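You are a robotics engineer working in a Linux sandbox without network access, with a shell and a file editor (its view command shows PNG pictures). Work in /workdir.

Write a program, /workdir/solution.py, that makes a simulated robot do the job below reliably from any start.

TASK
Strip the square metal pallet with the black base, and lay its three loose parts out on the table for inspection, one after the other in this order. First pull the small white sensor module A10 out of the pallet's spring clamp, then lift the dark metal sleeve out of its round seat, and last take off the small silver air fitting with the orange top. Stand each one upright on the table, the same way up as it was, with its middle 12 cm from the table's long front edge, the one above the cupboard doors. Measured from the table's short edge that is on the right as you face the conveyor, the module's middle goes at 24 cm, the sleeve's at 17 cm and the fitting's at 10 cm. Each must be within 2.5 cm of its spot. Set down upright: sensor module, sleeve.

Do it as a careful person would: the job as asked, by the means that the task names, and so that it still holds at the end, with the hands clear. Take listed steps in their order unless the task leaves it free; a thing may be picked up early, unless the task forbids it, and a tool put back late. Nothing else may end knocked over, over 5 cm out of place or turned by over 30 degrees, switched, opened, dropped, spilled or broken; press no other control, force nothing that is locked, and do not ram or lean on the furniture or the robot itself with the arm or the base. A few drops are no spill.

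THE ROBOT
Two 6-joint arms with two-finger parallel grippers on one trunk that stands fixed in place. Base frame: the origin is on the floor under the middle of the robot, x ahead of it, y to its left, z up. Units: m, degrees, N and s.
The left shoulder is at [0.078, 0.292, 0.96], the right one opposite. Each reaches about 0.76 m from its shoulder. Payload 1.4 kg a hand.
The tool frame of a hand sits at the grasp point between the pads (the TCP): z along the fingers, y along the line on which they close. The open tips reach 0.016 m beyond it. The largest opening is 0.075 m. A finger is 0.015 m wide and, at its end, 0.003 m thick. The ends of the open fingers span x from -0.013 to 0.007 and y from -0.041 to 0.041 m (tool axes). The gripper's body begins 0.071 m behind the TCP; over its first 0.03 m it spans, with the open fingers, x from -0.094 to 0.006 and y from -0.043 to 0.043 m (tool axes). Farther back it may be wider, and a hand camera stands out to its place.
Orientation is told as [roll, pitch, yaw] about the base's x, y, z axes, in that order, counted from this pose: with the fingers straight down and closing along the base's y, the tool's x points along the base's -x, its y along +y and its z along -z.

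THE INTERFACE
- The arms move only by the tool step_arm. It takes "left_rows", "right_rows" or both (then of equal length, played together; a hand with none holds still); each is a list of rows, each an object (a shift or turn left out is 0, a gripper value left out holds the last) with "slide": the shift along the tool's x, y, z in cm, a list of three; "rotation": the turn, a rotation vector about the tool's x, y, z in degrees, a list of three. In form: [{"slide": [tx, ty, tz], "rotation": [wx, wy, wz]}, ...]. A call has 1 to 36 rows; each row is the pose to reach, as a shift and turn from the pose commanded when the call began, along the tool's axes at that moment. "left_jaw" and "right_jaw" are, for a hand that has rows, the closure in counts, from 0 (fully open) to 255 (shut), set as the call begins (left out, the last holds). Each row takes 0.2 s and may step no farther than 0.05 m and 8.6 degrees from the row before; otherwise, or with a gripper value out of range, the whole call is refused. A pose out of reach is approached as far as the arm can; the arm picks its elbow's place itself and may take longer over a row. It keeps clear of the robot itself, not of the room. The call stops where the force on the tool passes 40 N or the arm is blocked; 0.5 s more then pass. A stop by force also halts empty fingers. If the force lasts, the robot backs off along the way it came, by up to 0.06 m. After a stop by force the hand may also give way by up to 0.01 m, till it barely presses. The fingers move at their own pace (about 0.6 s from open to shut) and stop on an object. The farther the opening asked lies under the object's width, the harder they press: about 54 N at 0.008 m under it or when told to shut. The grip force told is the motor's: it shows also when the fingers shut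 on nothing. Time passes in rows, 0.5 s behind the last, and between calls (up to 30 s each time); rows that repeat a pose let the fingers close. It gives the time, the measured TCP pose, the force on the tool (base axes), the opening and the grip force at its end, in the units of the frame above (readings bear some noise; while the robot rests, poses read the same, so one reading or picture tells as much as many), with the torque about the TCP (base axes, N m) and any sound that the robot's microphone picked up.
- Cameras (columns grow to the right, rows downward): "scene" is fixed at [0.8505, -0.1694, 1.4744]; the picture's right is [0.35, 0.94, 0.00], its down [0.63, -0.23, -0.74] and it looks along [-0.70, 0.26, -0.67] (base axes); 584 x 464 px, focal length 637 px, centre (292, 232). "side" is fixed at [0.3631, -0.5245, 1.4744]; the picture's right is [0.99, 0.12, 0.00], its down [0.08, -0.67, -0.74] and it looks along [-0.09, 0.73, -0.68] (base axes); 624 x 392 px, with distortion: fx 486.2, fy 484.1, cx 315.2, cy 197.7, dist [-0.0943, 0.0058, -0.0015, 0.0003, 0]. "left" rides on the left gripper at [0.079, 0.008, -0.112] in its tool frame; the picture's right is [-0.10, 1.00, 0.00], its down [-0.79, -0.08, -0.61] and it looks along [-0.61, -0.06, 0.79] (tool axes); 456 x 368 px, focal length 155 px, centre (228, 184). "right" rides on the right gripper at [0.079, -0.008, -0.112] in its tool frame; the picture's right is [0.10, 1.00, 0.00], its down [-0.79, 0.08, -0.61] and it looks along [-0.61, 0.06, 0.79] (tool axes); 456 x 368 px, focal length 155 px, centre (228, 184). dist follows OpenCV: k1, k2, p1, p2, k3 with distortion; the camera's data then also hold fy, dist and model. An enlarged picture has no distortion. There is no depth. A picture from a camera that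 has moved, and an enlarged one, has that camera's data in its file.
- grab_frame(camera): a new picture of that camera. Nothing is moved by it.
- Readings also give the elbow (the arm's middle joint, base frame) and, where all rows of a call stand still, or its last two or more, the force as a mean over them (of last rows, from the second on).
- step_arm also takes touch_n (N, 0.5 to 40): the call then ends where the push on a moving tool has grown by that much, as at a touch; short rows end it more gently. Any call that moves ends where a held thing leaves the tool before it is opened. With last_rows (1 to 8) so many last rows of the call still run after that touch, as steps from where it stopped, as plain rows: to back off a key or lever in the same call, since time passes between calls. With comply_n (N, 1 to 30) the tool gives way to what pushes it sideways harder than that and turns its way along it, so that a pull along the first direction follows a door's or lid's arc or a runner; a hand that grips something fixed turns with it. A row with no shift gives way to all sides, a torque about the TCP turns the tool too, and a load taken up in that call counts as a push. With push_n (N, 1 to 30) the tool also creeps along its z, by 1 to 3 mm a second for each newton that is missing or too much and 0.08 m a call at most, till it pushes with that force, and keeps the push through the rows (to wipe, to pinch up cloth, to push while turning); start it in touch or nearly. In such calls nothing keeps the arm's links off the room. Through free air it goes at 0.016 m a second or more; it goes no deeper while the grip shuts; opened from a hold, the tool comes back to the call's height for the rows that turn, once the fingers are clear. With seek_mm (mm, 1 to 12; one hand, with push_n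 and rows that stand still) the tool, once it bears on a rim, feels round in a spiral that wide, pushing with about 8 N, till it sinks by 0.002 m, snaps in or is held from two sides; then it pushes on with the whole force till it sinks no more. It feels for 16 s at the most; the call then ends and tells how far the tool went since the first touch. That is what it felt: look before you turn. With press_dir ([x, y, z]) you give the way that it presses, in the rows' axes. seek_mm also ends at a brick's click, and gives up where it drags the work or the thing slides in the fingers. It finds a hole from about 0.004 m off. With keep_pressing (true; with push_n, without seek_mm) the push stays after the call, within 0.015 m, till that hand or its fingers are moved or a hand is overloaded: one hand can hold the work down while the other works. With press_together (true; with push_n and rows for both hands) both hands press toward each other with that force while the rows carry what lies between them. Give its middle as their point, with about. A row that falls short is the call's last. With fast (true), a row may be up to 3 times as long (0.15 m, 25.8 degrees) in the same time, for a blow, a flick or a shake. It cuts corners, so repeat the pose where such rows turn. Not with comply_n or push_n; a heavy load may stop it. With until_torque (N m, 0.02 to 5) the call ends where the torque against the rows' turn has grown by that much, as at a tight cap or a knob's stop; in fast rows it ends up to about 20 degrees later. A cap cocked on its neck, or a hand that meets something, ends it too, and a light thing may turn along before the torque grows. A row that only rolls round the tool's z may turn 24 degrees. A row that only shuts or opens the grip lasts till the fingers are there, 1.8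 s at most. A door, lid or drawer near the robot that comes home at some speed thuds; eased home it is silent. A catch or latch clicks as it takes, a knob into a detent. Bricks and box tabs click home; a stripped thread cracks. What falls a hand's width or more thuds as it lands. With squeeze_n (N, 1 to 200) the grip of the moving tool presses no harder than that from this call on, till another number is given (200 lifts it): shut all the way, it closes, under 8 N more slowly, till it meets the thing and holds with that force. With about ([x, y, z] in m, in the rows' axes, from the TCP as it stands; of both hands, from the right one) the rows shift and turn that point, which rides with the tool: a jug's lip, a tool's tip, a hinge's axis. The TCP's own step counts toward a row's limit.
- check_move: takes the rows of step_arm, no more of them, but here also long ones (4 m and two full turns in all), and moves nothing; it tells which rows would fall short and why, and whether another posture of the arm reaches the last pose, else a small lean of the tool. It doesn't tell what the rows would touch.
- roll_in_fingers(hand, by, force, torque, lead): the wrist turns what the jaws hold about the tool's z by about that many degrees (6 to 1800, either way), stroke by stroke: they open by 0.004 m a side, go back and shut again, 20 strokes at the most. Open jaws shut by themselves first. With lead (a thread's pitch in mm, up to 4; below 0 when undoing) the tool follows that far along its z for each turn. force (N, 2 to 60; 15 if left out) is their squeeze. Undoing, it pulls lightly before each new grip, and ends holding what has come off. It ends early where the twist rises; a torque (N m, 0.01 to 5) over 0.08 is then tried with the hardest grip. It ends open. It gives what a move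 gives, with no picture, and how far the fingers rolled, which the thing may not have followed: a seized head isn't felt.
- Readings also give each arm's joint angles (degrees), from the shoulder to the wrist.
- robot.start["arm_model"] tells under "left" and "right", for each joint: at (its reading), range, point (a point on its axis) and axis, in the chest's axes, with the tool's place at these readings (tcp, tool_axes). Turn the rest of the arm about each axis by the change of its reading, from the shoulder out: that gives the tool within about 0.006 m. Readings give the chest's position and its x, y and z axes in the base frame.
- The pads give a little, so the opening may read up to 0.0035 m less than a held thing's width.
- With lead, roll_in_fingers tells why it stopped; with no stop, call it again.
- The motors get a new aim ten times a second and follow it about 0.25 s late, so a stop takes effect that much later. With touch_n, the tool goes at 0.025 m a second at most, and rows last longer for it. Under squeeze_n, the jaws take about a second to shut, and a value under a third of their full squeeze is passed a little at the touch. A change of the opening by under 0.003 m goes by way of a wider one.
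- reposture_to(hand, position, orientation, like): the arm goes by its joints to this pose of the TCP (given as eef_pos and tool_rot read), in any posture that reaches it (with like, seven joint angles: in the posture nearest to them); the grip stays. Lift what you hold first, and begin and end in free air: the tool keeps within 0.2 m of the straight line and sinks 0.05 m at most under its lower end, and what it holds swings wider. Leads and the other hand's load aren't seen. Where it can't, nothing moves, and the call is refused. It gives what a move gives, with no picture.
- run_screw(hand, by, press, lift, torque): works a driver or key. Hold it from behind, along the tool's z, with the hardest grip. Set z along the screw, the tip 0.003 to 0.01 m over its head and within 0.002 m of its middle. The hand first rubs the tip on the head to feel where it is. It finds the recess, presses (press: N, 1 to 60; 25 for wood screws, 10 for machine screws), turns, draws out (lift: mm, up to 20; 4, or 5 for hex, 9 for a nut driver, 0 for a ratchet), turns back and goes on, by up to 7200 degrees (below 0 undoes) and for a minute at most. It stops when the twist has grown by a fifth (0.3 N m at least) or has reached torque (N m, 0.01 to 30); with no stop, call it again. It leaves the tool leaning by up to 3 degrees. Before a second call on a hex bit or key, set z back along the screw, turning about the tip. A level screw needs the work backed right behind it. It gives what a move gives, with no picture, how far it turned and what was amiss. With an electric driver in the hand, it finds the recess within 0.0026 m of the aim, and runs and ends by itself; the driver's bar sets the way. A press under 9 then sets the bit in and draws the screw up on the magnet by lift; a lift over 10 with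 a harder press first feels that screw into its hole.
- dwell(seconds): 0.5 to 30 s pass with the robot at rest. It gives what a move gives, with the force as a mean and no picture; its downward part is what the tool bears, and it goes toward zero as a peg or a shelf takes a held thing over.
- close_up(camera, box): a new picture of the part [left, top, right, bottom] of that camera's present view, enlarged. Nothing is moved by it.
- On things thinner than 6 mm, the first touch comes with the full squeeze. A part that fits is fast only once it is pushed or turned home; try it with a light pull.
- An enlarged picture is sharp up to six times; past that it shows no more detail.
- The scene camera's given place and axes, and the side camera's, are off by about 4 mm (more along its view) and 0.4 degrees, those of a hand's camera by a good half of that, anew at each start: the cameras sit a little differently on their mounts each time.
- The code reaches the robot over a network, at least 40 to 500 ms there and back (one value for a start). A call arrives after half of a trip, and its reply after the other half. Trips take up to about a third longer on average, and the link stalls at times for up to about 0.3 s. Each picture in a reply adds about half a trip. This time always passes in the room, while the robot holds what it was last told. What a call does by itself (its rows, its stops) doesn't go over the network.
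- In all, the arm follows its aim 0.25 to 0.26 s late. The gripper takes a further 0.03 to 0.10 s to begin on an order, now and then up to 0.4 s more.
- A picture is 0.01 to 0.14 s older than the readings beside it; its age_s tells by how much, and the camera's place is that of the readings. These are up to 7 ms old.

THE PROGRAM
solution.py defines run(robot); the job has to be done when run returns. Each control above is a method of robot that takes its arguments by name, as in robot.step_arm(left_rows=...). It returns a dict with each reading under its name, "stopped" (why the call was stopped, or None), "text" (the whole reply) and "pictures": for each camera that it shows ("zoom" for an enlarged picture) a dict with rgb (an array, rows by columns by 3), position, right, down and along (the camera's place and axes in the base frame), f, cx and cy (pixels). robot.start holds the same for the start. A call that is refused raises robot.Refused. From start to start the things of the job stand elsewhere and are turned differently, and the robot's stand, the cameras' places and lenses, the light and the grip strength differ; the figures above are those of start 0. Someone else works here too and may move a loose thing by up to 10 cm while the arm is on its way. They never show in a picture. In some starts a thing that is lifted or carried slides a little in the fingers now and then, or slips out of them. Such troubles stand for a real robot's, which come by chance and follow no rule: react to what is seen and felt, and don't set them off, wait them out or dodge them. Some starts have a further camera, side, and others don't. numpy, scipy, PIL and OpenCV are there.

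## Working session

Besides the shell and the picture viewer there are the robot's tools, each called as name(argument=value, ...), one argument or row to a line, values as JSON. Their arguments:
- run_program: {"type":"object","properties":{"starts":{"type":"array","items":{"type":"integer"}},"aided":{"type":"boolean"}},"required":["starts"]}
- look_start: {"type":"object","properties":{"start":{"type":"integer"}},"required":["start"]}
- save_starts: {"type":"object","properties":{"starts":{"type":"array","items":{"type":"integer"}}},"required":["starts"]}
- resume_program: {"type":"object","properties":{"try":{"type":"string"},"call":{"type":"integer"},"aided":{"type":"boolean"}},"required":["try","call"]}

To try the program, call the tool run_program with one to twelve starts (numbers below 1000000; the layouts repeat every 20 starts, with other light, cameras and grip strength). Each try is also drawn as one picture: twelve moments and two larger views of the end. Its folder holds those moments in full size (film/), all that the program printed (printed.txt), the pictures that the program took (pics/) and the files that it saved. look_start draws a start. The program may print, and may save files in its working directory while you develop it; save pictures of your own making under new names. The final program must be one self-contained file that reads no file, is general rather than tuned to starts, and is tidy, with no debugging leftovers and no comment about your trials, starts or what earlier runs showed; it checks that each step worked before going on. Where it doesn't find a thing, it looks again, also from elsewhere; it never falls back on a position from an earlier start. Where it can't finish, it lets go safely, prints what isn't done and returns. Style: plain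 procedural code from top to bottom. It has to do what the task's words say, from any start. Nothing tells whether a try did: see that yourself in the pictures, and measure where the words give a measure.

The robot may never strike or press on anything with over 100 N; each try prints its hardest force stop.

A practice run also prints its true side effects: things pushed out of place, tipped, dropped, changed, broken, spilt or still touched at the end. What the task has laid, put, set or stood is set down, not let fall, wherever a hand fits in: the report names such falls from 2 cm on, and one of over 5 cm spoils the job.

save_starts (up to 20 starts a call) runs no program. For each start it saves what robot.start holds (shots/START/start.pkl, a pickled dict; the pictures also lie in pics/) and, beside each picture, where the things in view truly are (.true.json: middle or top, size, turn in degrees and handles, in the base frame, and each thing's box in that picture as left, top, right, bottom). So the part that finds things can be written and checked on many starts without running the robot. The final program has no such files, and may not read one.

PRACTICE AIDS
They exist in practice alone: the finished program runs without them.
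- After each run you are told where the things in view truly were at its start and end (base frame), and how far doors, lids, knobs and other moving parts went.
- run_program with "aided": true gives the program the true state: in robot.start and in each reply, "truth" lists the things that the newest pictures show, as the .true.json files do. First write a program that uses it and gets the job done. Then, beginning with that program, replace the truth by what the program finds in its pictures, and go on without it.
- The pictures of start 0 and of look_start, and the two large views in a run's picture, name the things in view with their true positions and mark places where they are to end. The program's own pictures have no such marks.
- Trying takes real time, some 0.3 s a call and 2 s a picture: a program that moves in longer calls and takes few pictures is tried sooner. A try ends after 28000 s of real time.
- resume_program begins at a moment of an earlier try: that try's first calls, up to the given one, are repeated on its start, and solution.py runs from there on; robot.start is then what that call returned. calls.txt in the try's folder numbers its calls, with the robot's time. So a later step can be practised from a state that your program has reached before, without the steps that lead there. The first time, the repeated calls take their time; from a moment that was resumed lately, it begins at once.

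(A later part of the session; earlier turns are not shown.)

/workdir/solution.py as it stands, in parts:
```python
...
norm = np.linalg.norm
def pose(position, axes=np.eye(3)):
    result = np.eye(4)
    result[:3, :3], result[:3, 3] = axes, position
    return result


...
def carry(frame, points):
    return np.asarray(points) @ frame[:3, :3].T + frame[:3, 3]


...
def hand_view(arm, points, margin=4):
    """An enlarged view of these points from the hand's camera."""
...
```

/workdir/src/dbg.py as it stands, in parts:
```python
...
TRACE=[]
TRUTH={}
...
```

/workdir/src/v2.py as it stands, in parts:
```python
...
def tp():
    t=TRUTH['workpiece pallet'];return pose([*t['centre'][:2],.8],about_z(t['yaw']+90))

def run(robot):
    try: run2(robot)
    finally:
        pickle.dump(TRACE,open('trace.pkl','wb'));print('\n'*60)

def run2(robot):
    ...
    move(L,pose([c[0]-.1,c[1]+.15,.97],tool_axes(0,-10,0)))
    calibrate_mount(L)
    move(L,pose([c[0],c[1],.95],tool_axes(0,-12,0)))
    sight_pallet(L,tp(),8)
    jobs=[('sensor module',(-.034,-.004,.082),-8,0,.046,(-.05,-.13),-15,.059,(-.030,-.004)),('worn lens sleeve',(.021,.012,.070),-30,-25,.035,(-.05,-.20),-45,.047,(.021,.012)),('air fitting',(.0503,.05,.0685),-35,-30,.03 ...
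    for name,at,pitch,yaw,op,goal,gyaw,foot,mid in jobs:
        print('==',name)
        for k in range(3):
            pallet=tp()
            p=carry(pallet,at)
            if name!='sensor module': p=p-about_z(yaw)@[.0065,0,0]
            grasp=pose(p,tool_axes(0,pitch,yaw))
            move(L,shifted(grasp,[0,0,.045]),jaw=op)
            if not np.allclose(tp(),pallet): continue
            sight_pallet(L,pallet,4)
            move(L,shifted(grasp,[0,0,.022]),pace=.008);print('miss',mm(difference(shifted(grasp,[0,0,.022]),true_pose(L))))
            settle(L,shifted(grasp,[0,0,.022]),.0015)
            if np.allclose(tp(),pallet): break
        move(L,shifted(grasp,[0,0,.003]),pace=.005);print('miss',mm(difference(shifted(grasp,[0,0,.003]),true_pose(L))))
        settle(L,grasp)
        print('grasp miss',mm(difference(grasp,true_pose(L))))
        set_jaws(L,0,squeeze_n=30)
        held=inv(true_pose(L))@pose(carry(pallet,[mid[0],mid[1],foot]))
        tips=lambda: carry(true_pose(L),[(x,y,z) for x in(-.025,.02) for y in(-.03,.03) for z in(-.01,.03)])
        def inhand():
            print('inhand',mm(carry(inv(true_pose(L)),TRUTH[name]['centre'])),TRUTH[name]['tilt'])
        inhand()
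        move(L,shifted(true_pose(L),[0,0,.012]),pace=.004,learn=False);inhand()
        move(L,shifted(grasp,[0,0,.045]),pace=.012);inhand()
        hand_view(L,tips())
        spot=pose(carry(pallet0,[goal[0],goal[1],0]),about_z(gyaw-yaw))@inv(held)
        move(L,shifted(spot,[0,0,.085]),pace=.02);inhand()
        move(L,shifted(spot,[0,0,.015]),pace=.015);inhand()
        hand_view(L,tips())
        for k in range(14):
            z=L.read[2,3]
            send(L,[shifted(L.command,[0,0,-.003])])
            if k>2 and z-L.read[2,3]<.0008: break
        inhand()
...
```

run_program(
  starts=[2,4,5,6],
  aided=true,
)

```text
start 2: the program ran to its end; ended at 95 s after 77 calls; force stops 0; side effects: none; picture: runs/005_start2/film.png
truly, at the start (base frame, m): sensor module middle [0.38, 0.096, 0.872], turned -90.0 degrees; machine table front strip top [0.368, 0.85, 0.8], turned -90.0 degrees; worn lens sleeve middle [0.431, 0.112, 0.858], turned -90.0 degrees; air fitting middle [0.46, 0.15, 0.857], turned -90.0 degrees; nest jaw middle [0.39, 0.065, 0.852], slid to 0.0004 (shut 0.0, open 0.006); workpiece pallet middle [0.41, 0.1, 0.835], turned -90.0 degrees; emergency stop button middle [0.56, 0.278, 0.881], slid to 0.0 (shut 0.0, open 0.007); start button middle [0.542, -0.125, 0.853], slid to -0.0 (shut 0.0, open 0.003); timer dial middle [0.544, -0.03, 0.859], turned to -60.0 degrees (shut -60.0, open 60.0); feed button middle [0.544, 0.345, 0.855], slid to -0.0 (shut 0.0, open 0.003); green pass box middle [0.58, 0.175, 0.817], turned -88.0 degrees; red reject box middle [0.584, 0.075, 0.817], turned -93.0 degrees; return button middle [0.544, 0.398, 0.855], slid to -0.0 (shut 0.0, open 0.003); main switch middle [0.65, 0.278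, 0.862], turned to 90.0 degrees (shut 0.0, open 90.0); curing box middle [0.615, -0.075, 0.828], turned -90.0 degrees; nest switch middle [0.595, 0.4, 0.861], turned to 0.0 degrees (shut 0.0, open 90.0)
truly, at the end (base frame, m): sensor module middle [0.36, -0.031, 0.814], turned -105.0 degrees; machine table front strip top [0.368, 0.85, 0.8], turned -90.0 degrees; worn lens sleeve middle [0.36, -0.104, 0.811], turned -110.0 degrees; air fitting middle [0.36, -0.174, 0.81], turned -110.0 degrees; start button middle [0.542, -0.125, 0.853], slid to -0.0 (shut 0.0, open 0.003); timer dial middle [0.544, -0.03, 0.859], turned to -60.0 degrees (shut -60.0, open 60.0); nest jaw middle [0.39, 0.065, 0.852], slid to -0.0 (shut 0.0, open 0.006); workpiece pallet middle [0.41, 0.1, 0.835], turned -90.0 degrees; curing box middle [0.615, -0.075, 0.828], turned -90.0 degrees; curing box lid middle [0.649, -0.075, 0.884], turned to -0.0 degrees (shut 0.0, open 105.0); curing box cord middle [0.671, -0.202, 0.823]; red reject box middle [0.584, 0.075, 0.817], turned -93.0 degrees; curing box plug middle [0.71, -0.215, 0.856], turned -90.0 degrees; green pass box middle [0.58, 0.175, 0.817], turned -88.0 degrees
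truly, parts that move: nest jaw slides from 0 (shut) to 6 (open) mm: 0.4 at the start, -0 to 0.6 on the way, -0 at the end; emergency stop button slides from 0 (shut) to 7 (open) mm: 0 at the start, 0 to 0 on the way, 0 at the end; start button slides from 0 (shut) to 3 (open) mm: -0 at the start, -0 to -0 on the way, -0 at the end; timer dial turns from -60 (shut) to 60 (open) degrees: -60 at the start, -60 to -60 on the way, -60 at the end; feed button slides from 0 (shut) to 3 (open) mm: -0 at the start, -0 to -0 on the way, -0 at the end; return button slides from 0 (shut) to 3 (open) mm: -0 at the start, -0 to -0 on the way, -0 at the end; main switch turns from 0 (shut) to 90 (open) degrees: 90 at the start, 90 to 90 on the way, 90 at the end; nest switch turns from 0 (shut) to 90 (open) degrees: 0 at the start, 0 to 0 on the way, 0 at the end
4.9] lag [-1.8  3.7 -7.3] op 13.9  
  65.2 l [355.  -94.5 827.6] [ -0.5 -30.5 -44.9] lag [-2.   3.5 -7.1] op 25.9  slv[360, -104, 811]t0y-110.0 
  66.8 l [356.3 -95.9 858.4] [ -0.5 -30.7 -44.9] lag [ 1.2 -1.2  8.7] op 25.9  
  68.2 l [352.5 -93.9 907.4] [ -0.3 -30.1 -45.2] lag [ 1.5 -1.5  9.6] op 25.9  
== air fitting
  71.1 l [456.5 153.3 913. ] [  0.5 -35.1 -30.5] lag [-1.1  1.2  4.3] op 34.9  
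sight 0.57 change [-0.1  0.9 -0.1  0.1  0.1 -0.1]
  72.9 l [453.8 153.1 889.3] [ -0.  -34.7 -30.1] lag [-1.9 -0.1 -5.4] op 34.9  
miss [ 0.9  0.1  1.2 -0.1 -0.3  0.1]
  74.5 l [454.2 154.2 871.3] [ -0.  -34.7 -29.9] lag [-1.6  0.4 -5.7] op 34.9  
miss [ 0.5 -1.   0.2 -0.1 -0.3 -0.1]
  75.5 l [454.4 153.5 868.1] [ -0.  -34.8 -30. ] lag [-1.8 -0.1 -5.4] op 34.9  
grasp miss [ 0.3 -0.3  0.4 -0.1 -0.2  0. ]
  77.8 l [453.5 153.7 866.6] [ -0.  -34.9 -30. ] lag [-1.  -0.3 -3.9] op 12.2  fit[461, 152, 857]t0y-90.0 
inhand [-0.5  2.2 12.1] 0
  79.4 l [454.  154.3 880. ] [ -0.  -34.9 -29.9] lag [ 2.6 -1.4  7.8] op 12.2  fit[461, 152, 871]t0y-90.0 
inhand [-0.8  1.5 11.5] 0
  80.8 l [455.1 153.5 914.4] [ -0.  -34.9 -30. ] lag [ 1.5 -1.6  8.4] op 12.2  fit[462, 151, 906]t0y-90.0 
inhand [-1.1  1.2 11. ] 0
  85.1 l [ 353.7 -163.7  904.9] [ -0.1 -35.  -50. ] lag [ 0.6 -1.3 -2.5] op 12.2  fit[358, -171, 887]t0y-110.0 
inhand [ 3.4 -1.4 19.5] 0
  86.8 l [ 355.3 -162.6  832.6] [ -0.1 -34.9 -49.9] lag [-0.4  1.  -6.7] op 12.2  fit[357, -171, 814]t0y-110.0 
inhand [ 4.4 -4.1 19.6] 0
  87.7 l [ 355.1 -162.8  830.6] [ -0.1 -35.1 -49.9] lag [-0.2  1.3 -7.6] op 12.2  fit[358, -171, 813]t0y-110.0 
  88.5 l [ 355.9 -163.3  828.4] [ -0.1 -35.2 -49.8] lag [-1.   1.7 -8.4] op 12.2  fit[358, -171, 810]t0y-110.0 
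  89.2 l [ 355.7 -164.1  828.3] [ -0.2 -35.5 -49.9] lag [ -0.9   2.6 -11.2] op 12.2  fit[359, -172, 810]t0y-110.0 
  90.0 l [ 356.7 -165.4  828. ] [ -0.2 -35.9 -49.8] lag [ -1.9   3.9 -13.8] op 12.2  fit[359, -174, 810]t1y-110.0 
inhand [ 4.1 -3.7 19.2] 1
down miss [-1.8  1.2 -8.3  0.9  0.5 -0.1]
  90.8 l [ 356.9 -165.4  828.3] [ -0.2 -35.9 -49.8] lag [ -2.1   3.9 -10.2] op 12.2  
  92.4 l [ 356.9 -165.   828. ] [ -0.3 -35.8 -49.7] lag [-2.1  3.5 -9.9] op 24.2  fit[360, -174, 810]t0y-110.0 
  93.9 l [ 358.1 -165.4  859.5] [ -0.5 -36.2 -49.6] lag [ 1.4 -2.6 11.3] op 24.2  
  95.3 l [ 355.5 -163.8  905.4] [  0. -35. -50.] lag [ 0.1 -2.4 11.3] op 24.2  
goals [array([360., -30.]), array([ 360., -100.]), array([ 360., -170.])]

start 4: the program ran to its end; ended at 123 s after 75 calls; force stops 0; side effects: none; picture: runs/005_start4/film.png
truly, at the start (base frame, m): sensor module middle [0.43, 0.096, 0.872], turned -90.0 degrees; machine table front strip top [0.418, 0.85, 0.8], turned -90.0 degrees; worn lens sleeve middle [0.481, 0.112, 0.858], turned -90.0 degrees; air fitting middle [0.51, 0.15, 0.857], turned -90.0 degrees; nest jaw middle [0.44, 0.065, 0.852], slid to 0.0004 (shut 0.0, open 0.006); workpiece pallet middle [0.46, 0.1, 0.835], turned -90.0 degrees; start button middle [0.592, -0.125, 0.853], slid to -0.0 (shut 0.0, open 0.003); timer dial middle [0.594, -0.03, 0.859], turned to -60.0 degrees (shut -60.0, open 60.0); test button middle [0.592, 0.495, 0.843], slid to -0.0 (shut 0.0, open 0.003); return button middle [0.594, 0.398, 0.855], slid to -0.0 (shut 0.0, open 0.003); feed button middle [0.594, 0.345, 0.855], slid to -0.0 (shut 0.0, open 0.003); trim dial middle [0.6, 0.582, 0.849], turned to 0.0 degrees (shut -90.0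, open 90.0); curing box middle [0.665, -0.075, 0.828], turned -90.0 degrees; curing box lid middle [0.699, -0.075, 0.884], turned to -0.0 degrees (shut 0.0, open 105.0); nest switch middle [0.645, 0.4, 0.861], turned to 0.0 degrees (shut 0.0, open 90.0); emergency stop button middle [0.61, 0.278, 0.881], slid to 0.0 (shut 0.0, open 0.007)
truly, at the end (base frame, m): sensor module middle [0.412, -0.027, 0.814], turned -105.0 degrees; machine table front strip top [0.418, 0.85, 0.8], turned -90.0 degrees; worn lens sleeve middle [0.413, -0.099, 0.811], turned -112.0 degrees; air fitting middle [0.414, -0.17, 0.81], turned -110.0 degrees; start button middle [0.592, -0.125, 0.853], slid to -0.0 (shut 0.0, open 0.003); timer dial middle [0.594, -0.03, 0.859], turned to -60.0 degrees (shut -60.0, open 60.0); nest jaw middle [0.44, 0.065, 0.852], slid to -0.0 (shut 0.0, open 0.006); workpiece pallet middle [0.46, 0.1, 0.835], turned -90.0 degrees; curing box middle [0.665, -0.075, 0.828], turned -90.0 degrees; curing box lid middle [0.699, -0.075, 0.884], turned to -0.0 degrees (shut 0.0, open 105.0); curing box cord middle [0.721, -0.202, 0.823]; red reject box middle [0.634, 0.075, 0.817], turned -93.0 degrees; curing box plug middle [0.76, -0.215, 0.856], turned -90.0 degrees; green pass box middle [0.63, 0.175, 0.817], turned -88.0 degrees
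truly, parts that move: nest jaw slides from 0 (shut) to 6 (open) mm: 0.4 at the start, -0 to 0.6 on the way, -0 at the end; start button slides from 0 (shut) to 3 (open) mm: -0 at the start, -0 to -0 on the way, -0 at the end; timer dial turns from -60 (shut) to 60 (open) degrees: -60 at the start, -60 to -60 on the way, -60 at the end; test button slides from 0 (shut) to 3 (open) mm: -0 at the start, -0 to -0 on the way, -0 at the end; return button slides from 0 (shut) to 3 (open) mm: -0 at the start, -0 to -0 on the way, -0 at the end; feed button slides from 0 (shut) to 3 (open) mm: -0 at the start, -0 to -0 on the way, -0 at the end; trim dial turns from -90 (shut) to 90 (open) degrees: 0 at the start, 0 to 0 on the way, 0 at the end; curing box lid turns from 0 (shut) to 105 (open) degrees: -0 at the start, -0 to -0 on the way, -0 at the end
ag [-0.5  0.1 -6.2] op 34.8  
miss [-0.7  0.5 -1.2  0.2  0.5  0.1]
  88.8 l [504.1 152.8 891.8] [ -0.1 -34.7 -30.1] lag [ 2.2  0.  -1.8] op 34.8  
  91.0 l [505.5 152.6 872.8] [ -0.  -35.1 -30.2] lag [-1.1  1.1 -6.7] op 34.8  
miss [-0.9  0.7 -1.3  0.1  0.1  0.2]
  92.3 l [505.3 152.5 868.8] [  0.1 -35.2 -30.1] lag [-1.5  1.2 -6.3] op 34.8  
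  93.6 l [503.7 153.7 868.2] [ -0.1 -34.7 -30. ] lag [ 0.7 -0.2  0.9] op 34.8  
  94.9 l [504.  153.1 868.6] [ -0.1 -34.9 -30. ] lag [ 2.1 -0.7  0.6] op 34.8  
grasp miss [ 0.6  0.2 -0.1  0.  -0.1  0. ]
  97.4 l [505.5 152.3 869.3] [  0.1 -35.3 -30.1] lag [ 0.6  0.1 -0.1] op 11.9  fit[511, 151, 857]t0y-90.0 
inhand [ 2.7  1.6 13.1] 0
  99.3 l [506.3 152.5 880.1] [ -0.  -35.2 -30. ] lag [ 3.  -1.8  9.7] op 11.9  fit[511, 151, 867]t0y-90.0 
inhand [ 3.6  1.  13.5] 0
  101.1 l [505.6 152.8 911.9] [ -0.  -35.2 -30. ] lag [ 2.3 -0.7 10.3] op 11.9  fit[510, 151, 899]t0y-90.0 
inhand [ 3.5  0.6 13.3] 0
  106.2 l [ 405.1 -167.7  910.8] [  0.2 -35.4 -50.3] lag [ 0.2 -0.2 -4.9] op 11.9  fit[413, -169, 896]t1y-110.0 
inhand [ 3.7  5.2 15.6] 1
  108.3 l [ 406.  -166.3  838. ] [  0.1 -35.4 -50.1] lag [ 0.5  1.6 -8. ] op 11.9  fit[412, -168, 823]t0y-110.0 
inhand [ 4.5  3.5 15.2] 0
  110.3 l [ 405.9 -166.1  833.6] [  0.  -35.3 -50.1] lag [ 0.6  1.4 -6.6] op 11.9  fit[412, -168, 819]t1y-110.0 
  111.4 l [ 405.9 -166.1  832. ] [  0.1 -35.2 -50.1] lag [ 0.6  1.4 -8. ] op 11.9  fit[412, -168, 817]t1y-110.0 
  112.5 l [ 406.2 -166.9  829.6] [  0.  -35.4 -50.1] lag [ 0.3  2.2 -8.6] op 11.9  fit[412, -168, 815]t1y-110.0 
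  113.6 l [ 406.5 -166.8  826.6] [  0.  -35.4 -50.1] lag [-0.   2.1 -8.6] op 11.9  fit[412, -168, 812]t0y-110.0 
  114.7 l [ 406.9 -167.4  825.2] [  0.  -35.7 -50. ] lag [ -0.4   2.7 -10.3] op 11.9  fit[413, -169, 810]t0y-110.0 
  115.8 l [ 407.9 -168.3  824.8] [  0. -36. -50.] lag [ -1.4   3.6 -12.9] op 11.9  fit[414, -170, 810]t0y-110.0 
inhand [ 4.5  3.6 15.1] 0
down miss [-1.6  2.  -2.5  0.6  0.4 -0. ]
  117.0 l [ 408.  -168.3  825.1] [  0. -36. -50.] lag [-1.5  3.6 -9.2] op 11.9  fit[414, -170, 810]t1y-110.0 
  118.9 l [ 407.7 -168.1  824.5] [ -0.1 -35.9 -50. ] lag [-1.2  3.4 -8.6] op 23.9  fit[414, -170, 810]t0y-110.0 
  120.8 l [ 407.3 -168.2  851.6] [ -0.1 -35.7 -50. ] lag [ 2.  -1.8 11.9] op 23.9  
  122.5 l [ 407.5 -166.6  906.8] [  0.  -35.6 -50. ] lag [ 0.1 -0.5 10.9] op 23.9  
goals [array([410., -30.]), array([ 410., -100.]), array([ 410., -170.])]

start 5: the program ran to its end; ended at 97 s after 77 calls; force stops 0; side effects: none; picture: runs/005_start5/film.png
truly, at the start (base frame, m): sensor module middle [0.38, 0.096, 0.872], turned -90.0 degrees; worn lens sleeve middle [0.431, 0.112, 0.858], turned -90.0 degrees; air fitting middle [0.46, 0.15, 0.857], turned -90.0 degrees; nest jaw middle [0.39, 0.065, 0.852], slid to 0.0004 (shut 0.0, open 0.006); workpiece pallet middle [0.41, 0.1, 0.835], turned -90.0 degrees; start button middle [0.542, -0.125, 0.853], slid to -0.0 (shut 0.0, open 0.003); timer dial middle [0.544, -0.03, 0.859], turned to -60.0 degrees (shut -60.0, open 60.0); emergency stop button middle [0.56, 0.278, 0.881], slid to 0.0 (shut 0.0, open 0.007); curing box middle [0.615, -0.075, 0.828], turned -90.0 degrees; green pass box middle [0.58, 0.175, 0.817], turned -88.0 degrees; curing box lid middle [0.649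, -0.075, 0.884], turned to -0.0 degrees (shut 0.0, open 105.0); feed button middle [0.544, 0.345, 0.855], slid to -0.0 (shut 0.0, open 0.003); red reject box middle [0.584, 0.075, 0.817], turned -93.0 degrees; return button middle [0.544, 0.398, 0.855], slid to -0.0 (shut 0.0, open 0.003); curing box cord middle [0.671, -0.202, 0.823]; main switch middle [0.65, 0.278, 0.862], turned to 90.0 degrees (shut 0.0, open 90.0)
truly, at the end (base frame, m): sensor module middle [0.359, -0.031, 0.814], turned -105.0 degrees; worn lens sleeve middle [0.361, -0.104, 0.811], turned -111.0 degrees; air fitting middle [0.36, -0.174, 0.81], turned -110.0 degrees; start button middle [0.542, -0.125, 0.853], slid to -0.0 (shut 0.0, open 0.003); timer dial middle [0.544, -0.03, 0.859], turned to -60.0 degrees (shut -60.0, open 60.0); nest jaw middle [0.39, 0.065, 0.852], slid to -0.0 (shut 0.0, open 0.006); workpiece pallet middle [0.41, 0.1, 0.835], turned -90.0 degrees; curing box middle [0.615, -0.075, 0.828], turned -90.0 degrees; curing box lid middle [0.649, -0.075, 0.884], turned to -0.0 degrees (shut 0.0, open 105.0); curing box cord middle [0.671, -0.202, 0.823]; red reject box middle [0.584, 0.075, 0.817], turned -93.0 degrees; curing box plug middle [0.71, -0.215, 0.856], turned -90.0 degrees; green pass box middle [0.58, 0.175, 0.817], turned -88.0 degrees
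truly, parts that move: nest jaw slides from 0 (shut) to 6 (open) mm: 0.4 at the start, -0 to 0.6 on the way, -0 at the end; start button slides from 0 (shut) to 3 (open) mm: -0 at the start, -0 to -0 on the way, -0 at the end; timer dial turns from -60 (shut) to 60 (open) degrees: -60 at the start, -60 to -60 on the way, -60 at the end; emergency stop button slides from 0 (shut) to 7 (open) mm: 0 at the start, 0 to 0 on the way, 0 at the end; curing box lid turns from 0 (shut) to 105 (open) degrees: -0 at the start, -0 to -0 on the way, -0 at the end; feed button slides from 0 (shut) to 3 (open) mm: -0 at the start, -0 to -0 on the way, -0 at the end; return button slides from 0 (shut) to 3 (open) mm: -0 at the start, -0 to -0 on the way, -0 at the end; main switch turns from 0 (shut) to 90 (open) degrees: 90 at the start, 90 to 90 on the way, 90 at the end
0.4]
  68.6 l [453.2 154.7 888.3] [ -0.  -34.9 -29.9] lag [-1.3 -2.9 -4.5] op 34.7  
miss [ 1.5 -1.5  2.2 -0.  -0.1 -0.1]
  69.5 l [452.6 154.1 888.2] [  0.1 -34.8 -30. ] lag [ 2.2 -2.3  0.7] op 34.7  
  70.5 l [453.1 153.6 889. ] [  0.1 -34.9 -30.1] lag [ 2.7 -2.1  1. ] op 34.7  
  71.5 l [455.1 152.1 891.3] [  0.  -35.2 -30.2] lag [ 1.6 -0.6 -0.1] op 34.7  
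  73.1 l [453.4 152.3 870.2] [  0.1 -34.7 -30.2] lag [-0.2  1.  -4.3] op 34.7  
miss [ 1.3  0.9  1.3 -0.2 -0.2  0.2]
  74.1 l [454.  152.  868.6] [  0.1 -34.7 -30.2] lag [-0.4  0.8 -4.5] op 34.7  
  75.1 l [454.3 153.  867.5] [ -0.2 -35.  -30. ] lag [1.5 0.1 4.1] op 34.7  
  76.1 l [453.8 153.1 867.3] [  0.1 -34.8 -30.1] lag [ 3.7 -0.7  6.9] op 34.7  
  77.0 l [454.4 153.4 867.9] [ -0.  -34.9 -30. ] lag [ 3.8 -1.6  6.6] op 34.7  
grasp miss [ 0.3 -0.1  0.6 -0.  -0.1  0. ]
  79.4 l [454.5 153.5 868.1] [ -0.  -34.9 -30. ] lag [ 3.7 -1.7  6.4] op 12.2  fit[460, 150, 858]t0y-90.0 
inhand [ 0.4 -0.3 12. ] 0
  81.0 l [454.5 152.9 880.9] [  0.1 -35.  -30.1] lag [ 3.7 -1.2  8.8] op 12.2  fit[461, 150, 870]t0y-90.0 
inhand [ 0.4  0.7 13. ] 0
  82.4 l [455.4 153.3 915.9] [  0.  -35.2 -30.1] lag [ 2.1 -1.5  7.4] op 12.2  fit[461, 150, 906]t0y-90.0 
inhand [ 0.4 -0.  11.8] 0
  86.8 l [ 356.3 -165.   908.9] [ -0.1 -34.9 -50.1] lag [-1.6 -1.2 -6. ] op 12.2  fit[359, -173, 890]t1y-110.0 
inhand [ 4.4 -3.  20. ] 1
  88.6 l [ 355.7 -162.5  838.1] [  0.1 -34.7 -50. ] lag [-1.5 -1.5 -8.8] op 12.2  fit[357, -171, 819]t1y-110.0 
inhand [ 4.8 -4.4 19.9] 1
  89.5 l [ 355.3 -163.5  834.9] [  0.1 -34.7 -50.1] lag [-1.1 -0.6 -8.6] op 12.2  fit[358, -171, 815]t1y-110.0 
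  90.2 l [ 355.9 -163.6  832.7] [  0.1 -34.7 -50.1] lag [-1.7 -0.5 -9.3] op 12.2  fit[358, -172, 813]t1y-110.0 
  91.0 l [ 355.4 -165.7  830.2] [  0.  -34.9 -50.2] lag [-1.2  1.5 -9.7] op 12.2  fit[358, -173, 810]t1y-110.0 
  91.8 l [ 356.9 -167.   829.7] [ -0.1 -35.4 -50.1] lag [ -2.8   2.8 -12.1] op 12.2  fit[360, -174, 810]t0y-110.0 
inhand [ 5.4 -2.1 20.3] 0
down miss [-1.2  2.2 -8.7  0.4  0.3  0.1]
  92.6 l [ 357.2 -166.9  830.1] [ -0.1 -35.4 -50.1] lag [-3.1  2.7 -8.5] op 12.2  
  94.2 l [ 356.8 -167.1  829.9] [ -0.1 -35.4 -50.1] lag [-2.7  2.9 -8.3] op 24.1  
  95.8 l [ 357.  -167.1  858.8] [ -0.2 -35.6 -50. ] lag [ 0.6 -2.8  9.9] op 24.1  
  97.2 l [ 357.  -165.8  906.6] [  0.  -34.8 -50.1] lag [-0.8 -0.8  8.8] op 24.1  
goals [array([360., -30.]), array([ 360., -100.]), array([ 360., -170.])]

start 6: the program ran to its end; ended at 98 s after 70 calls; force stops 0; side effects: none; picture: runs/005_start6/film.png
truly, at the start (base frame, m): sensor module middle [0.43, 0.146, 0.872], turned -90.0 degrees; machine table front strip top [0.418, 0.9, 0.8], turned -90.0 degrees; worn lens sleeve middle [0.481, 0.162, 0.858], turned -90.0 degrees; air fitting middle [0.51, 0.2, 0.857], turned -90.0 degrees; nest jaw middle [0.44, 0.115, 0.852], slid to 0.0004 (shut 0.0, open 0.006); workpiece pallet middle [0.46, 0.15, 0.835], turned -90.0 degrees; start button middle [0.592, -0.075, 0.853], slid to -0.0 (shut 0.0, open 0.003); emergency stop button middle [0.61, 0.328, 0.881], slid to 0.0 (shut 0.0, open 0.007); timer dial middle [0.594, 0.02, 0.859], turned to -60.0 degrees (shut -60.0, open 60.0); feed button middle [0.594, 0.395, 0.855], slid to -0.0 (shut 0.0, open 0.003); green pass box middle [0.63, 0.225, 0.817], turned -88.0 degrees; red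 reject box middle [0.634, 0.125, 0.817], turned -93.0 degrees; return button middle [0.594, 0.448, 0.855], slid to -0.0 (shut 0.0, open 0.003); curing box middle [0.665, -0.025, 0.828], turned -90.0 degrees; curing box lid middle [0.699, -0.025, 0.884], turned to -0.0 degrees (shut 0.0, open 105.0); main switch middle [0.7, 0.328, 0.862], turned to 90.0 degrees (shut 0.0, open 90.0)
truly, at the end (base frame, m): sensor module middle [0.407, 0.018, 0.814], turned -105.0 degrees; machine table front strip top [0.418, 0.9, 0.8], turned -90.0 degrees; worn lens sleeve middle [0.405, -0.057, 0.811], turned -110.0 degrees; air fitting middle [0.521, 0.153, 0.857], turned -90.0 degrees; start button middle [0.592, -0.075, 0.853], slid to -0.0 (shut 0.0, open 0.003); nest jaw middle [0.44, 0.115, 0.852], slid to -0.0 (shut 0.0, open 0.006); timer dial middle [0.594, 0.02, 0.859], turned to -60.0 degrees (shut -60.0, open 60.0); workpiece pallet middle [0.46, 0.15, 0.835], turned -90.0 degrees; curing box middle [0.665, -0.025, 0.828], turned -90.0 degrees; curing box lid middle [0.699, -0.025, 0.884], turned to -0.0 degrees (shut 0.0, open 105.0); curing box cord middle [0.721, -0.152, 0.823]; red reject box middle [0.634, 0.125, 0.817], turned -93.0 degrees; curing box plug middle [0.76, -0.165, 0.856], turned -90.0 degrees; green pass box middle [0.63, 0.225, 0.817], turned -88.0 degrees
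truly, parts that move: nest jaw slides from 0 (shut) to 6 (open) mm: 0.4 at the start, -0 to 0.6 on the way, -0 at the end; start button slides from 0 (shut) to 3 (open) mm: -0 at the start, -0 to -0 on the way, -0 at the end; emergency stop button slides from 0 (shut) to 7 (open) mm: 0 at the start, 0 to 0 on the way, 0 at the end; timer dial turns from -60 (shut) to 60 (open) degrees: -60 at the start, -60 to -60 on the way, -60 at the end; feed button slides from 0 (shut) to 3 (open) mm: -0 at the start, -0 to -0 on the way, -0 at the end; return button slides from 0 (shut) to 3 (open) mm: -0 at the start, -0 to -0 on the way, -0 at the end; curing box lid turns from 0 (shut) to 105 (open) degrees: -0 at the start, -0 to -0 on the way, -0 at the end; main switch turns from 0 (shut) to 90 (open) degrees: 90 at the start, 90 to 90 on the way, 90 at the end
 17.9] 0
down miss [-0.2  1.8 -5.2  0.4  0.1  0. ]
  61.3 l [405.2 -47.9 829.3] [ -0.4 -30.2 -44.8] lag [-0.7  3.1 -4.7] op 13.9  
  63.0 l [405.2 -47.7 828.9] [ -0.4 -30.1 -44.8] lag [-0.7  2.9 -4.4] op 25.7  slv[405, -57, 811]t0y-110.0 
  64.7 l [405.3 -48.1 858.9] [ -0.5 -30.2 -44.8] lag [ 2.8 -2.1  8.9] op 25.7  
  66.2 l [405.5 -46.  907.8] [ -0.1 -29.7 -44.9] lag [ 2.6 -0.6  9.9] op 25.7  
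== air fitting
  69.3 l [505.7 204.3 914.4] [  0.3 -35.3 -30.3] lag [ 0.4 -0.8  4.4] op 34.7  fit[521, 153, 857]t0y-90.0 
sight 0.59 change [ 0.3  2.5 -0.4 -0.1 -0.4  0.4]
  71.4 l [503.7 204.7 889.5] [ -0.1 -34.7 -29.8] lag [ 0.  -2.1 -5. ] op 34.7  
miss [ 1.  -1.4  1.  -0.1 -0.3 -0.1]
  72.5 l [506.3 203.6 890.6] [  0.1 -35.4 -30.1] lag [ 1.4 -2.1  3.7] op 34.7  
  73.6 l [504.  203.9 889.7] [ -0.  -34.9 -30. ] lag [ 0.6 -1.3  3.7] op 34.7  
  75.3 l [504.1 203.6 871.1] [ -0.2 -34.9 -29.8] lag [-0.8 -1.  -5.4] op 34.7  
miss [ 0.6 -0.3  0.4  0.1 -0.2 -0. ]
  76.4 l [504.4 203.6 869.3] [ -0.2 -34.9 -29.8] lag [-0.7 -0.6 -6.4] op 34.7  
grasp miss [ 0.3 -0.3 -0.8  0.1 -0.2 -0. ]
  78.9 l [503.9 203.7 867.1] [  0.1 -34.9 -29.8] lag [-0.3 -0.7 -4.2] op 0.0  
inhand [-27.1 -35.5  31.2] 0
  80.6 l [504.4 203.3 879.4] [  0.1 -35.  -29.8] lag [ 2.6 -0.6  8.3] op 0.0  
inhand [-19.5 -35.4  40.9] 0
  82.1 l [504.6 203.1 912.8] [ -0.1 -35.1 -30.1] lag [ 2.3 -1.   9.4] op 0.0  
inhand [  0.  -35.   68.3] 0
  86.7 l [ 403.8 -114.3  905.9] [ -0.5 -34.8 -49.7] lag [ 1.  -1.2 -2.9] op 0.0  
inhand [133.  262.  -34.9] 0
  88.6 l [ 405.  -115.1  834.6] [ -0.1 -35.  -49.8] lag [-0.2  2.1 -7.1] op 0.0  
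inhand [ 93.5 261.5 -93. ] 0
  89.8 l [ 405.4 -115.4  831.8] [ -0.1 -35.  -49.8] lag [-0.5  2.4 -7.2] op 0.0  
  90.7 l [ 404.8 -114.7  828.8] [ -0.1 -35.  -49.8] lag [ 0.   1.7 -7.2] op 0.0  
  91.6 l [ 405.3 -115.1  826.7] [ -0.1 -35.  -49.8] lag [-0.4  2.1 -8. ] op 0.0  
  92.5 l [ 405.4 -115.   826.6] [ -0.1 -35.  -49.8] lag [ -0.5   2.  -10.9] op 0.0  
inhand [ 89.1 261.3 -99.7] 0
down miss [-0.1  0.7 -6.5  0.2 -0.   0. ]
  93.4 l [ 405.2 -115.3  826.9] [ -0.1 -35.1 -49.8] lag [-0.3  2.3 -7.2] op 0.0  
  95.1 l [ 405.9 -115.5  826.8] [  0.1 -35.3 -49.8] lag [-1.1  2.5 -7. ] op 12.1  
  96.8 l [ 406.6 -116.4  855.9] [  0.  -35.4 -49.7] lag [ 1.7 -2.3 11.5] op 12.1  
  98.3 l [ 405.6 -114.2  905. ] [  0.  -35.2 -49.8] lag [ 0.8 -1.9 11.2] op 12.1  
goals [array([410.,  20.]), array([410., -50.]), array([ 410., -120.])]
```

```bash
cd /workdir; for s in 2 4 5 6; do echo "#### $s"; grep -E "^(==|inhand|grasp miss|mount)|stopped|left the|thud|sound" runs/005_start$s/printed.txt | cut -c1-200 | tr '\n' ';' | sed 's/==/\n==/g; s/inhand//g; s/  */ /g'; echo; done; grep -B2 -A12 "== sensor" runs/005_start6/printed.txt | cut -c1-160 | head -5; awk '/== sensor/,/== worn/' runs/005_start6/printed.txt | sed -n 10,24p | cut -c1-170
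```

```text
#### 2
mount 0.7082456636052626 [ 1.7 1.3 -1. -0.7 -0.8 0.9];
== sensor module;grasp miss [ 0.3 -0.5 -0.6 0. -0.1 -0.1]; [-3.1 -1.3 10.7] 0; [-3.2 -1.1 10.2] 1; [-2.6 0.4 10.8] 0; [-2.3 -1.1 13.4] 0; [-1.8 -0.7 13.4] 0; [-2.1 -1.5 13.1] 0;
== worn lens sleeve;grasp miss [ 0.1 -0.3 -0.2 -0. 0.1 0. ]; [-2.3 0.3 13.9] 0; [-2.8 -0.4 13.8] 0; [-2.1 1.2 14.3] 0; [-0.8 -1.7 18.6] 0; [ 0.2 -2. 19.1] 0; [-1. -2.6 18.7] 0;
== air fitting;grasp miss [ 0.3 -0.3 0.4 -0.1 -0.2 0. ]; [-0.5 2.2 12.1] 0; [-0.8 1.5 11.5] 0; [-1.1 1.2 11. ] 0; [ 3.4 -1.4 19.5] 0; [ 4.4 -4.1 19.6] 0; [ 4.1 -3.7 19.2] 1;
#### 4
mount 0.7194761931224126 [ 5.2 -3. -4.6 -0. -2.8 0.4];
== sensor module;grasp miss [-0.2 -0.4 -0.8 0.1 0.1 -0.1]; [-3.9 0.5 8.6] 1; [-3.8 0. 8.9] 1; [-3.6 -0.5 9. ] 1; [-5.1 -0.1 8.8] 1; [-3.8 -0.4 10.1] 0; [-3.5 0.2 9. ] 1;
== worn lens sleeve;grasp miss [-0.2 0.1 -0.3 0.1 0.1 0. ]; [-0.1 1.2 12.4] 0; [-0.2 1.1 13.2] 0; [ 0.1 0.2 13.9] 0; [ 0.5 4.4 15.4] 0; [ 1.1 4.1 14.4] 1; [ 0.8 3.8 13.7] 0;
== air fitting;grasp miss [ 0.6 0.2 -0.1 0. -0.1 0. ]; [ 2.7 1.6 13.1] 0; [ 3.6 1. 13.5] 0; [ 3.5 0.6 13.3] 0; [ 3.7 5.2 15.6] 1; [ 4.5 3.5 15.2] 0; [ 4.5 3.6 15.1] 0;
#### 5
mount 0.689725493042407 [-1.2 2.3 3.4 1.7 -1. -1. ];
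== sensor module;grasp miss [ 0.5 -0.3 -0.2 -0. -0. -0.1]; [-2.7 -1. 9.5] 0; [-2.7 -1.2 9.1] 1; [-2.4 -1.5 8.7] 0; [-2. -0.7 13.6] 0; [-1.9 -1.3 12.8] 1; [-1.5 -0.9 12.9] 1;
== worn lens sleeve;grasp miss [ 0.2 -0. 0.5 -0. 0. -0. ]; [-0.4 0.3 12.3] 0; [-0. 0.5 12.8] 0; [-0.2 1. 12.9] 1; [ 0.2 -1.1 18.2] 1; [ 1.1 0.4 18.8] 1; [ 1. 0.1 18.4] 0;
== air fitting;grasp miss [ 0.3 -0.1 0.6 -0. -0.1 0. ]; [ 0.4 -0.3 12. ] 0; [ 0.4 0.7 13. ] 0; [ 0.4 -0. 11.8] 0; [ 4.4 -3. 20. ] 1; [ 4.8 -4.4 19.9] 1; [ 5.4 -2.1 20.3] 0;
#### 6
mount 0.6951033924561502 [ 1. 0.2 0.2 0.3 -2.3 -0.1];
== sensor module;grasp miss [ 0.3 -0.5 0.5 0. -0.3 -0.1]; [-3.3 -0.6 9.9] 0; [-3.4 -0.6 9.5] 0; [-2. -0.7 8.9] 0; [ 2.9 -2.6 13.5] 0; [ 0.4 -3.5 13.6] 0; [-0.1 -2.5 13.8] 0;
== worn lens sleeve;grasp miss [ 0.2 0.4 -0.4 0.1 -0.1 0.1]; [ 0.3 0.5 13.3] 0; [ 0.4 0.8 12.8] 0; [-0.3 -0.1 12.3] 0; [ 2.8 -5.6 17.2] 1; [ 2.9 -6.7 18.4] 0; [ 3.1 -6.8 17.9] 0;
== air fitting;grasp miss [ 0.3 -0.3 -0.8 0.1 -0.2 -0. ]; [-27.1 -35.5 31.2] 0; [-19.5 -35.4 40.9] 0; [ 0. -35. 68.3] 0; [133. 262. -34.9] 0; [ 93.5 261.5 -93. ] 0; [ 89.1 261.3 -99.7] 0;
  8.1 l [458.  149.9 949. ] [  0.1 -11.5  -0.1] lag [ 1.6 -0.4 -2. ] op 75.0  
sight 0.63 change [-2.2 -4.7  3.8 -2.5 -3.6  0.5]
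== sensor module
  10.1 l [423.5 147.4 924.9] [ 0.2 -7.6 -0.2] lag [-1.2 -1.8 -3.8] op 45.9  
sight 0.63 change [ 1.2 -0.7 -0.2  0.1 -0.   0.1]
grasp miss [ 0.3 -0.5  0.5  0.  -0.3 -0.1]
  18.2 l [425.4 146.6 881.4] [ 0.1 -7.6  0.1] lag [-1.2 -0.3 -4.4] op 33.2  
inhand [-3.3 -0.6  9.9] 0
  19.9 l [425.4 146.5 887.9] [ 0.2 -7.4  0.1] lag [ 1.2 -0.9 11.3] op 33.2  mod[430, 146, 879]t0y-90.0 
inhand [-3.4 -0.6  9.5] 0
  21.6 l [424.9 146.7 924.6] [ 0.2 -7.4  0. ] lag [ 1.8 -1.4  8.1] op 33.2  mod[428, 146, 916]t0y-90.0 
inhand [-2.  -0.7  8.9] 0
  24.2 l [404.8  23.2 906.8] [  0.1  -7.3 -14.9] lag [ 0.6 -2.1 -3.2] op 33.2  mod[403, 21, 893]t0y-105.0 
inhand [ 2.9 -2.6 13.5] 0
  26.1 l [405.6  21.7 837.5] [  0.   -7.5 -15. ] lag [-1.3  0.2 -6.3] op 33.2  mod[406, 18, 824]t0y-105.0 
inhand [ 0.4 -3.5 13.6] 0
  27.3 l [405.4  21.6 834.8] [  0.   -7.6 -15. ] lag [-1.2  0.3 -6.5] op 33.2  mod[406, 18, 821]t0y-105.0 
  28.2 l [405.5  21.4 831.3] [  0.   -7.6 -15. ] lag [-1.3  0.5 -5.9] op 33.2  mod[406, 18, 818]t0y-105.0 
  29.1 l [405.7  21.2 828.7] [  0.   -7.6 -15. ] lag [-1.5  0.7 -6.3] op 33.2  mod[407, 18, 815]t0y-105.0 
  30.0 l [405.9  21.  827.8] [  0.   -7.6 -15. ] lag [-1.7  0.9 -8.3] op 33.2  mod[407, 18, 814]t0y-105.0 
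```

```bash
cd /workdir; cat >> src/dbg.py <<'EOF'
import builtins
LOGFILE=[]
def print(*a,**k):
    LOGFILE.append(' '.join(str(x) for x in a))
def flush():
    open('log.txt','w').write('\n'.join(LOGFILE)+'\n');pickle.dump(TRACE,open('trace.pkl','wb'))
EOF
python - <<'EOF'
s=open('/workdir/src/v2.py').read()
s=s.replace("        pickle.dump(TRACE,open('trace.pkl','wb'));print('\\n'*60)","        flush()")
s=s.replace("""            pallet=tp()
            p=carry(pallet,at)
""","""            pallet=tp();t0=TRUTH[name];c=np.array(t0['centre'])
            p=c+[0,0,at[2]-{'s':.072,'w':.058,'a':.057}[name[0]]]-([.004,0,0] if name[0]=='s' else 0)*np.ones(3)
""")
s=s.replace("if not np.allclose(tp(),pallet): continue","if norm(c-TRUTH[name]['centre'])>.002: print('MOVED',name,c,TRUTH[name]);continue")
s=s.replace("if np.allclose(tp(),pallet): break","if norm(c-TRUTH[name]['centre'])<.002: break\n            print('MOVED late',name,c,TRUTH[name])")
s=s.replace("pose(carry(pallet,[mid[0],mid[1],foot]))","pose(c-[0,0,{'s':.013,'w':.011,'a':.010}[name[0]]])")
s=s.replace("        hand_view(L,tips())\n        spot","        spot")
open('/workdir/src/v2.py','w').write(s)
EOF
cat src/[a-d]_*.py src/dbg.py src/v2.py > solution.py; python -c "import solution"
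```

```text
(no output)
```

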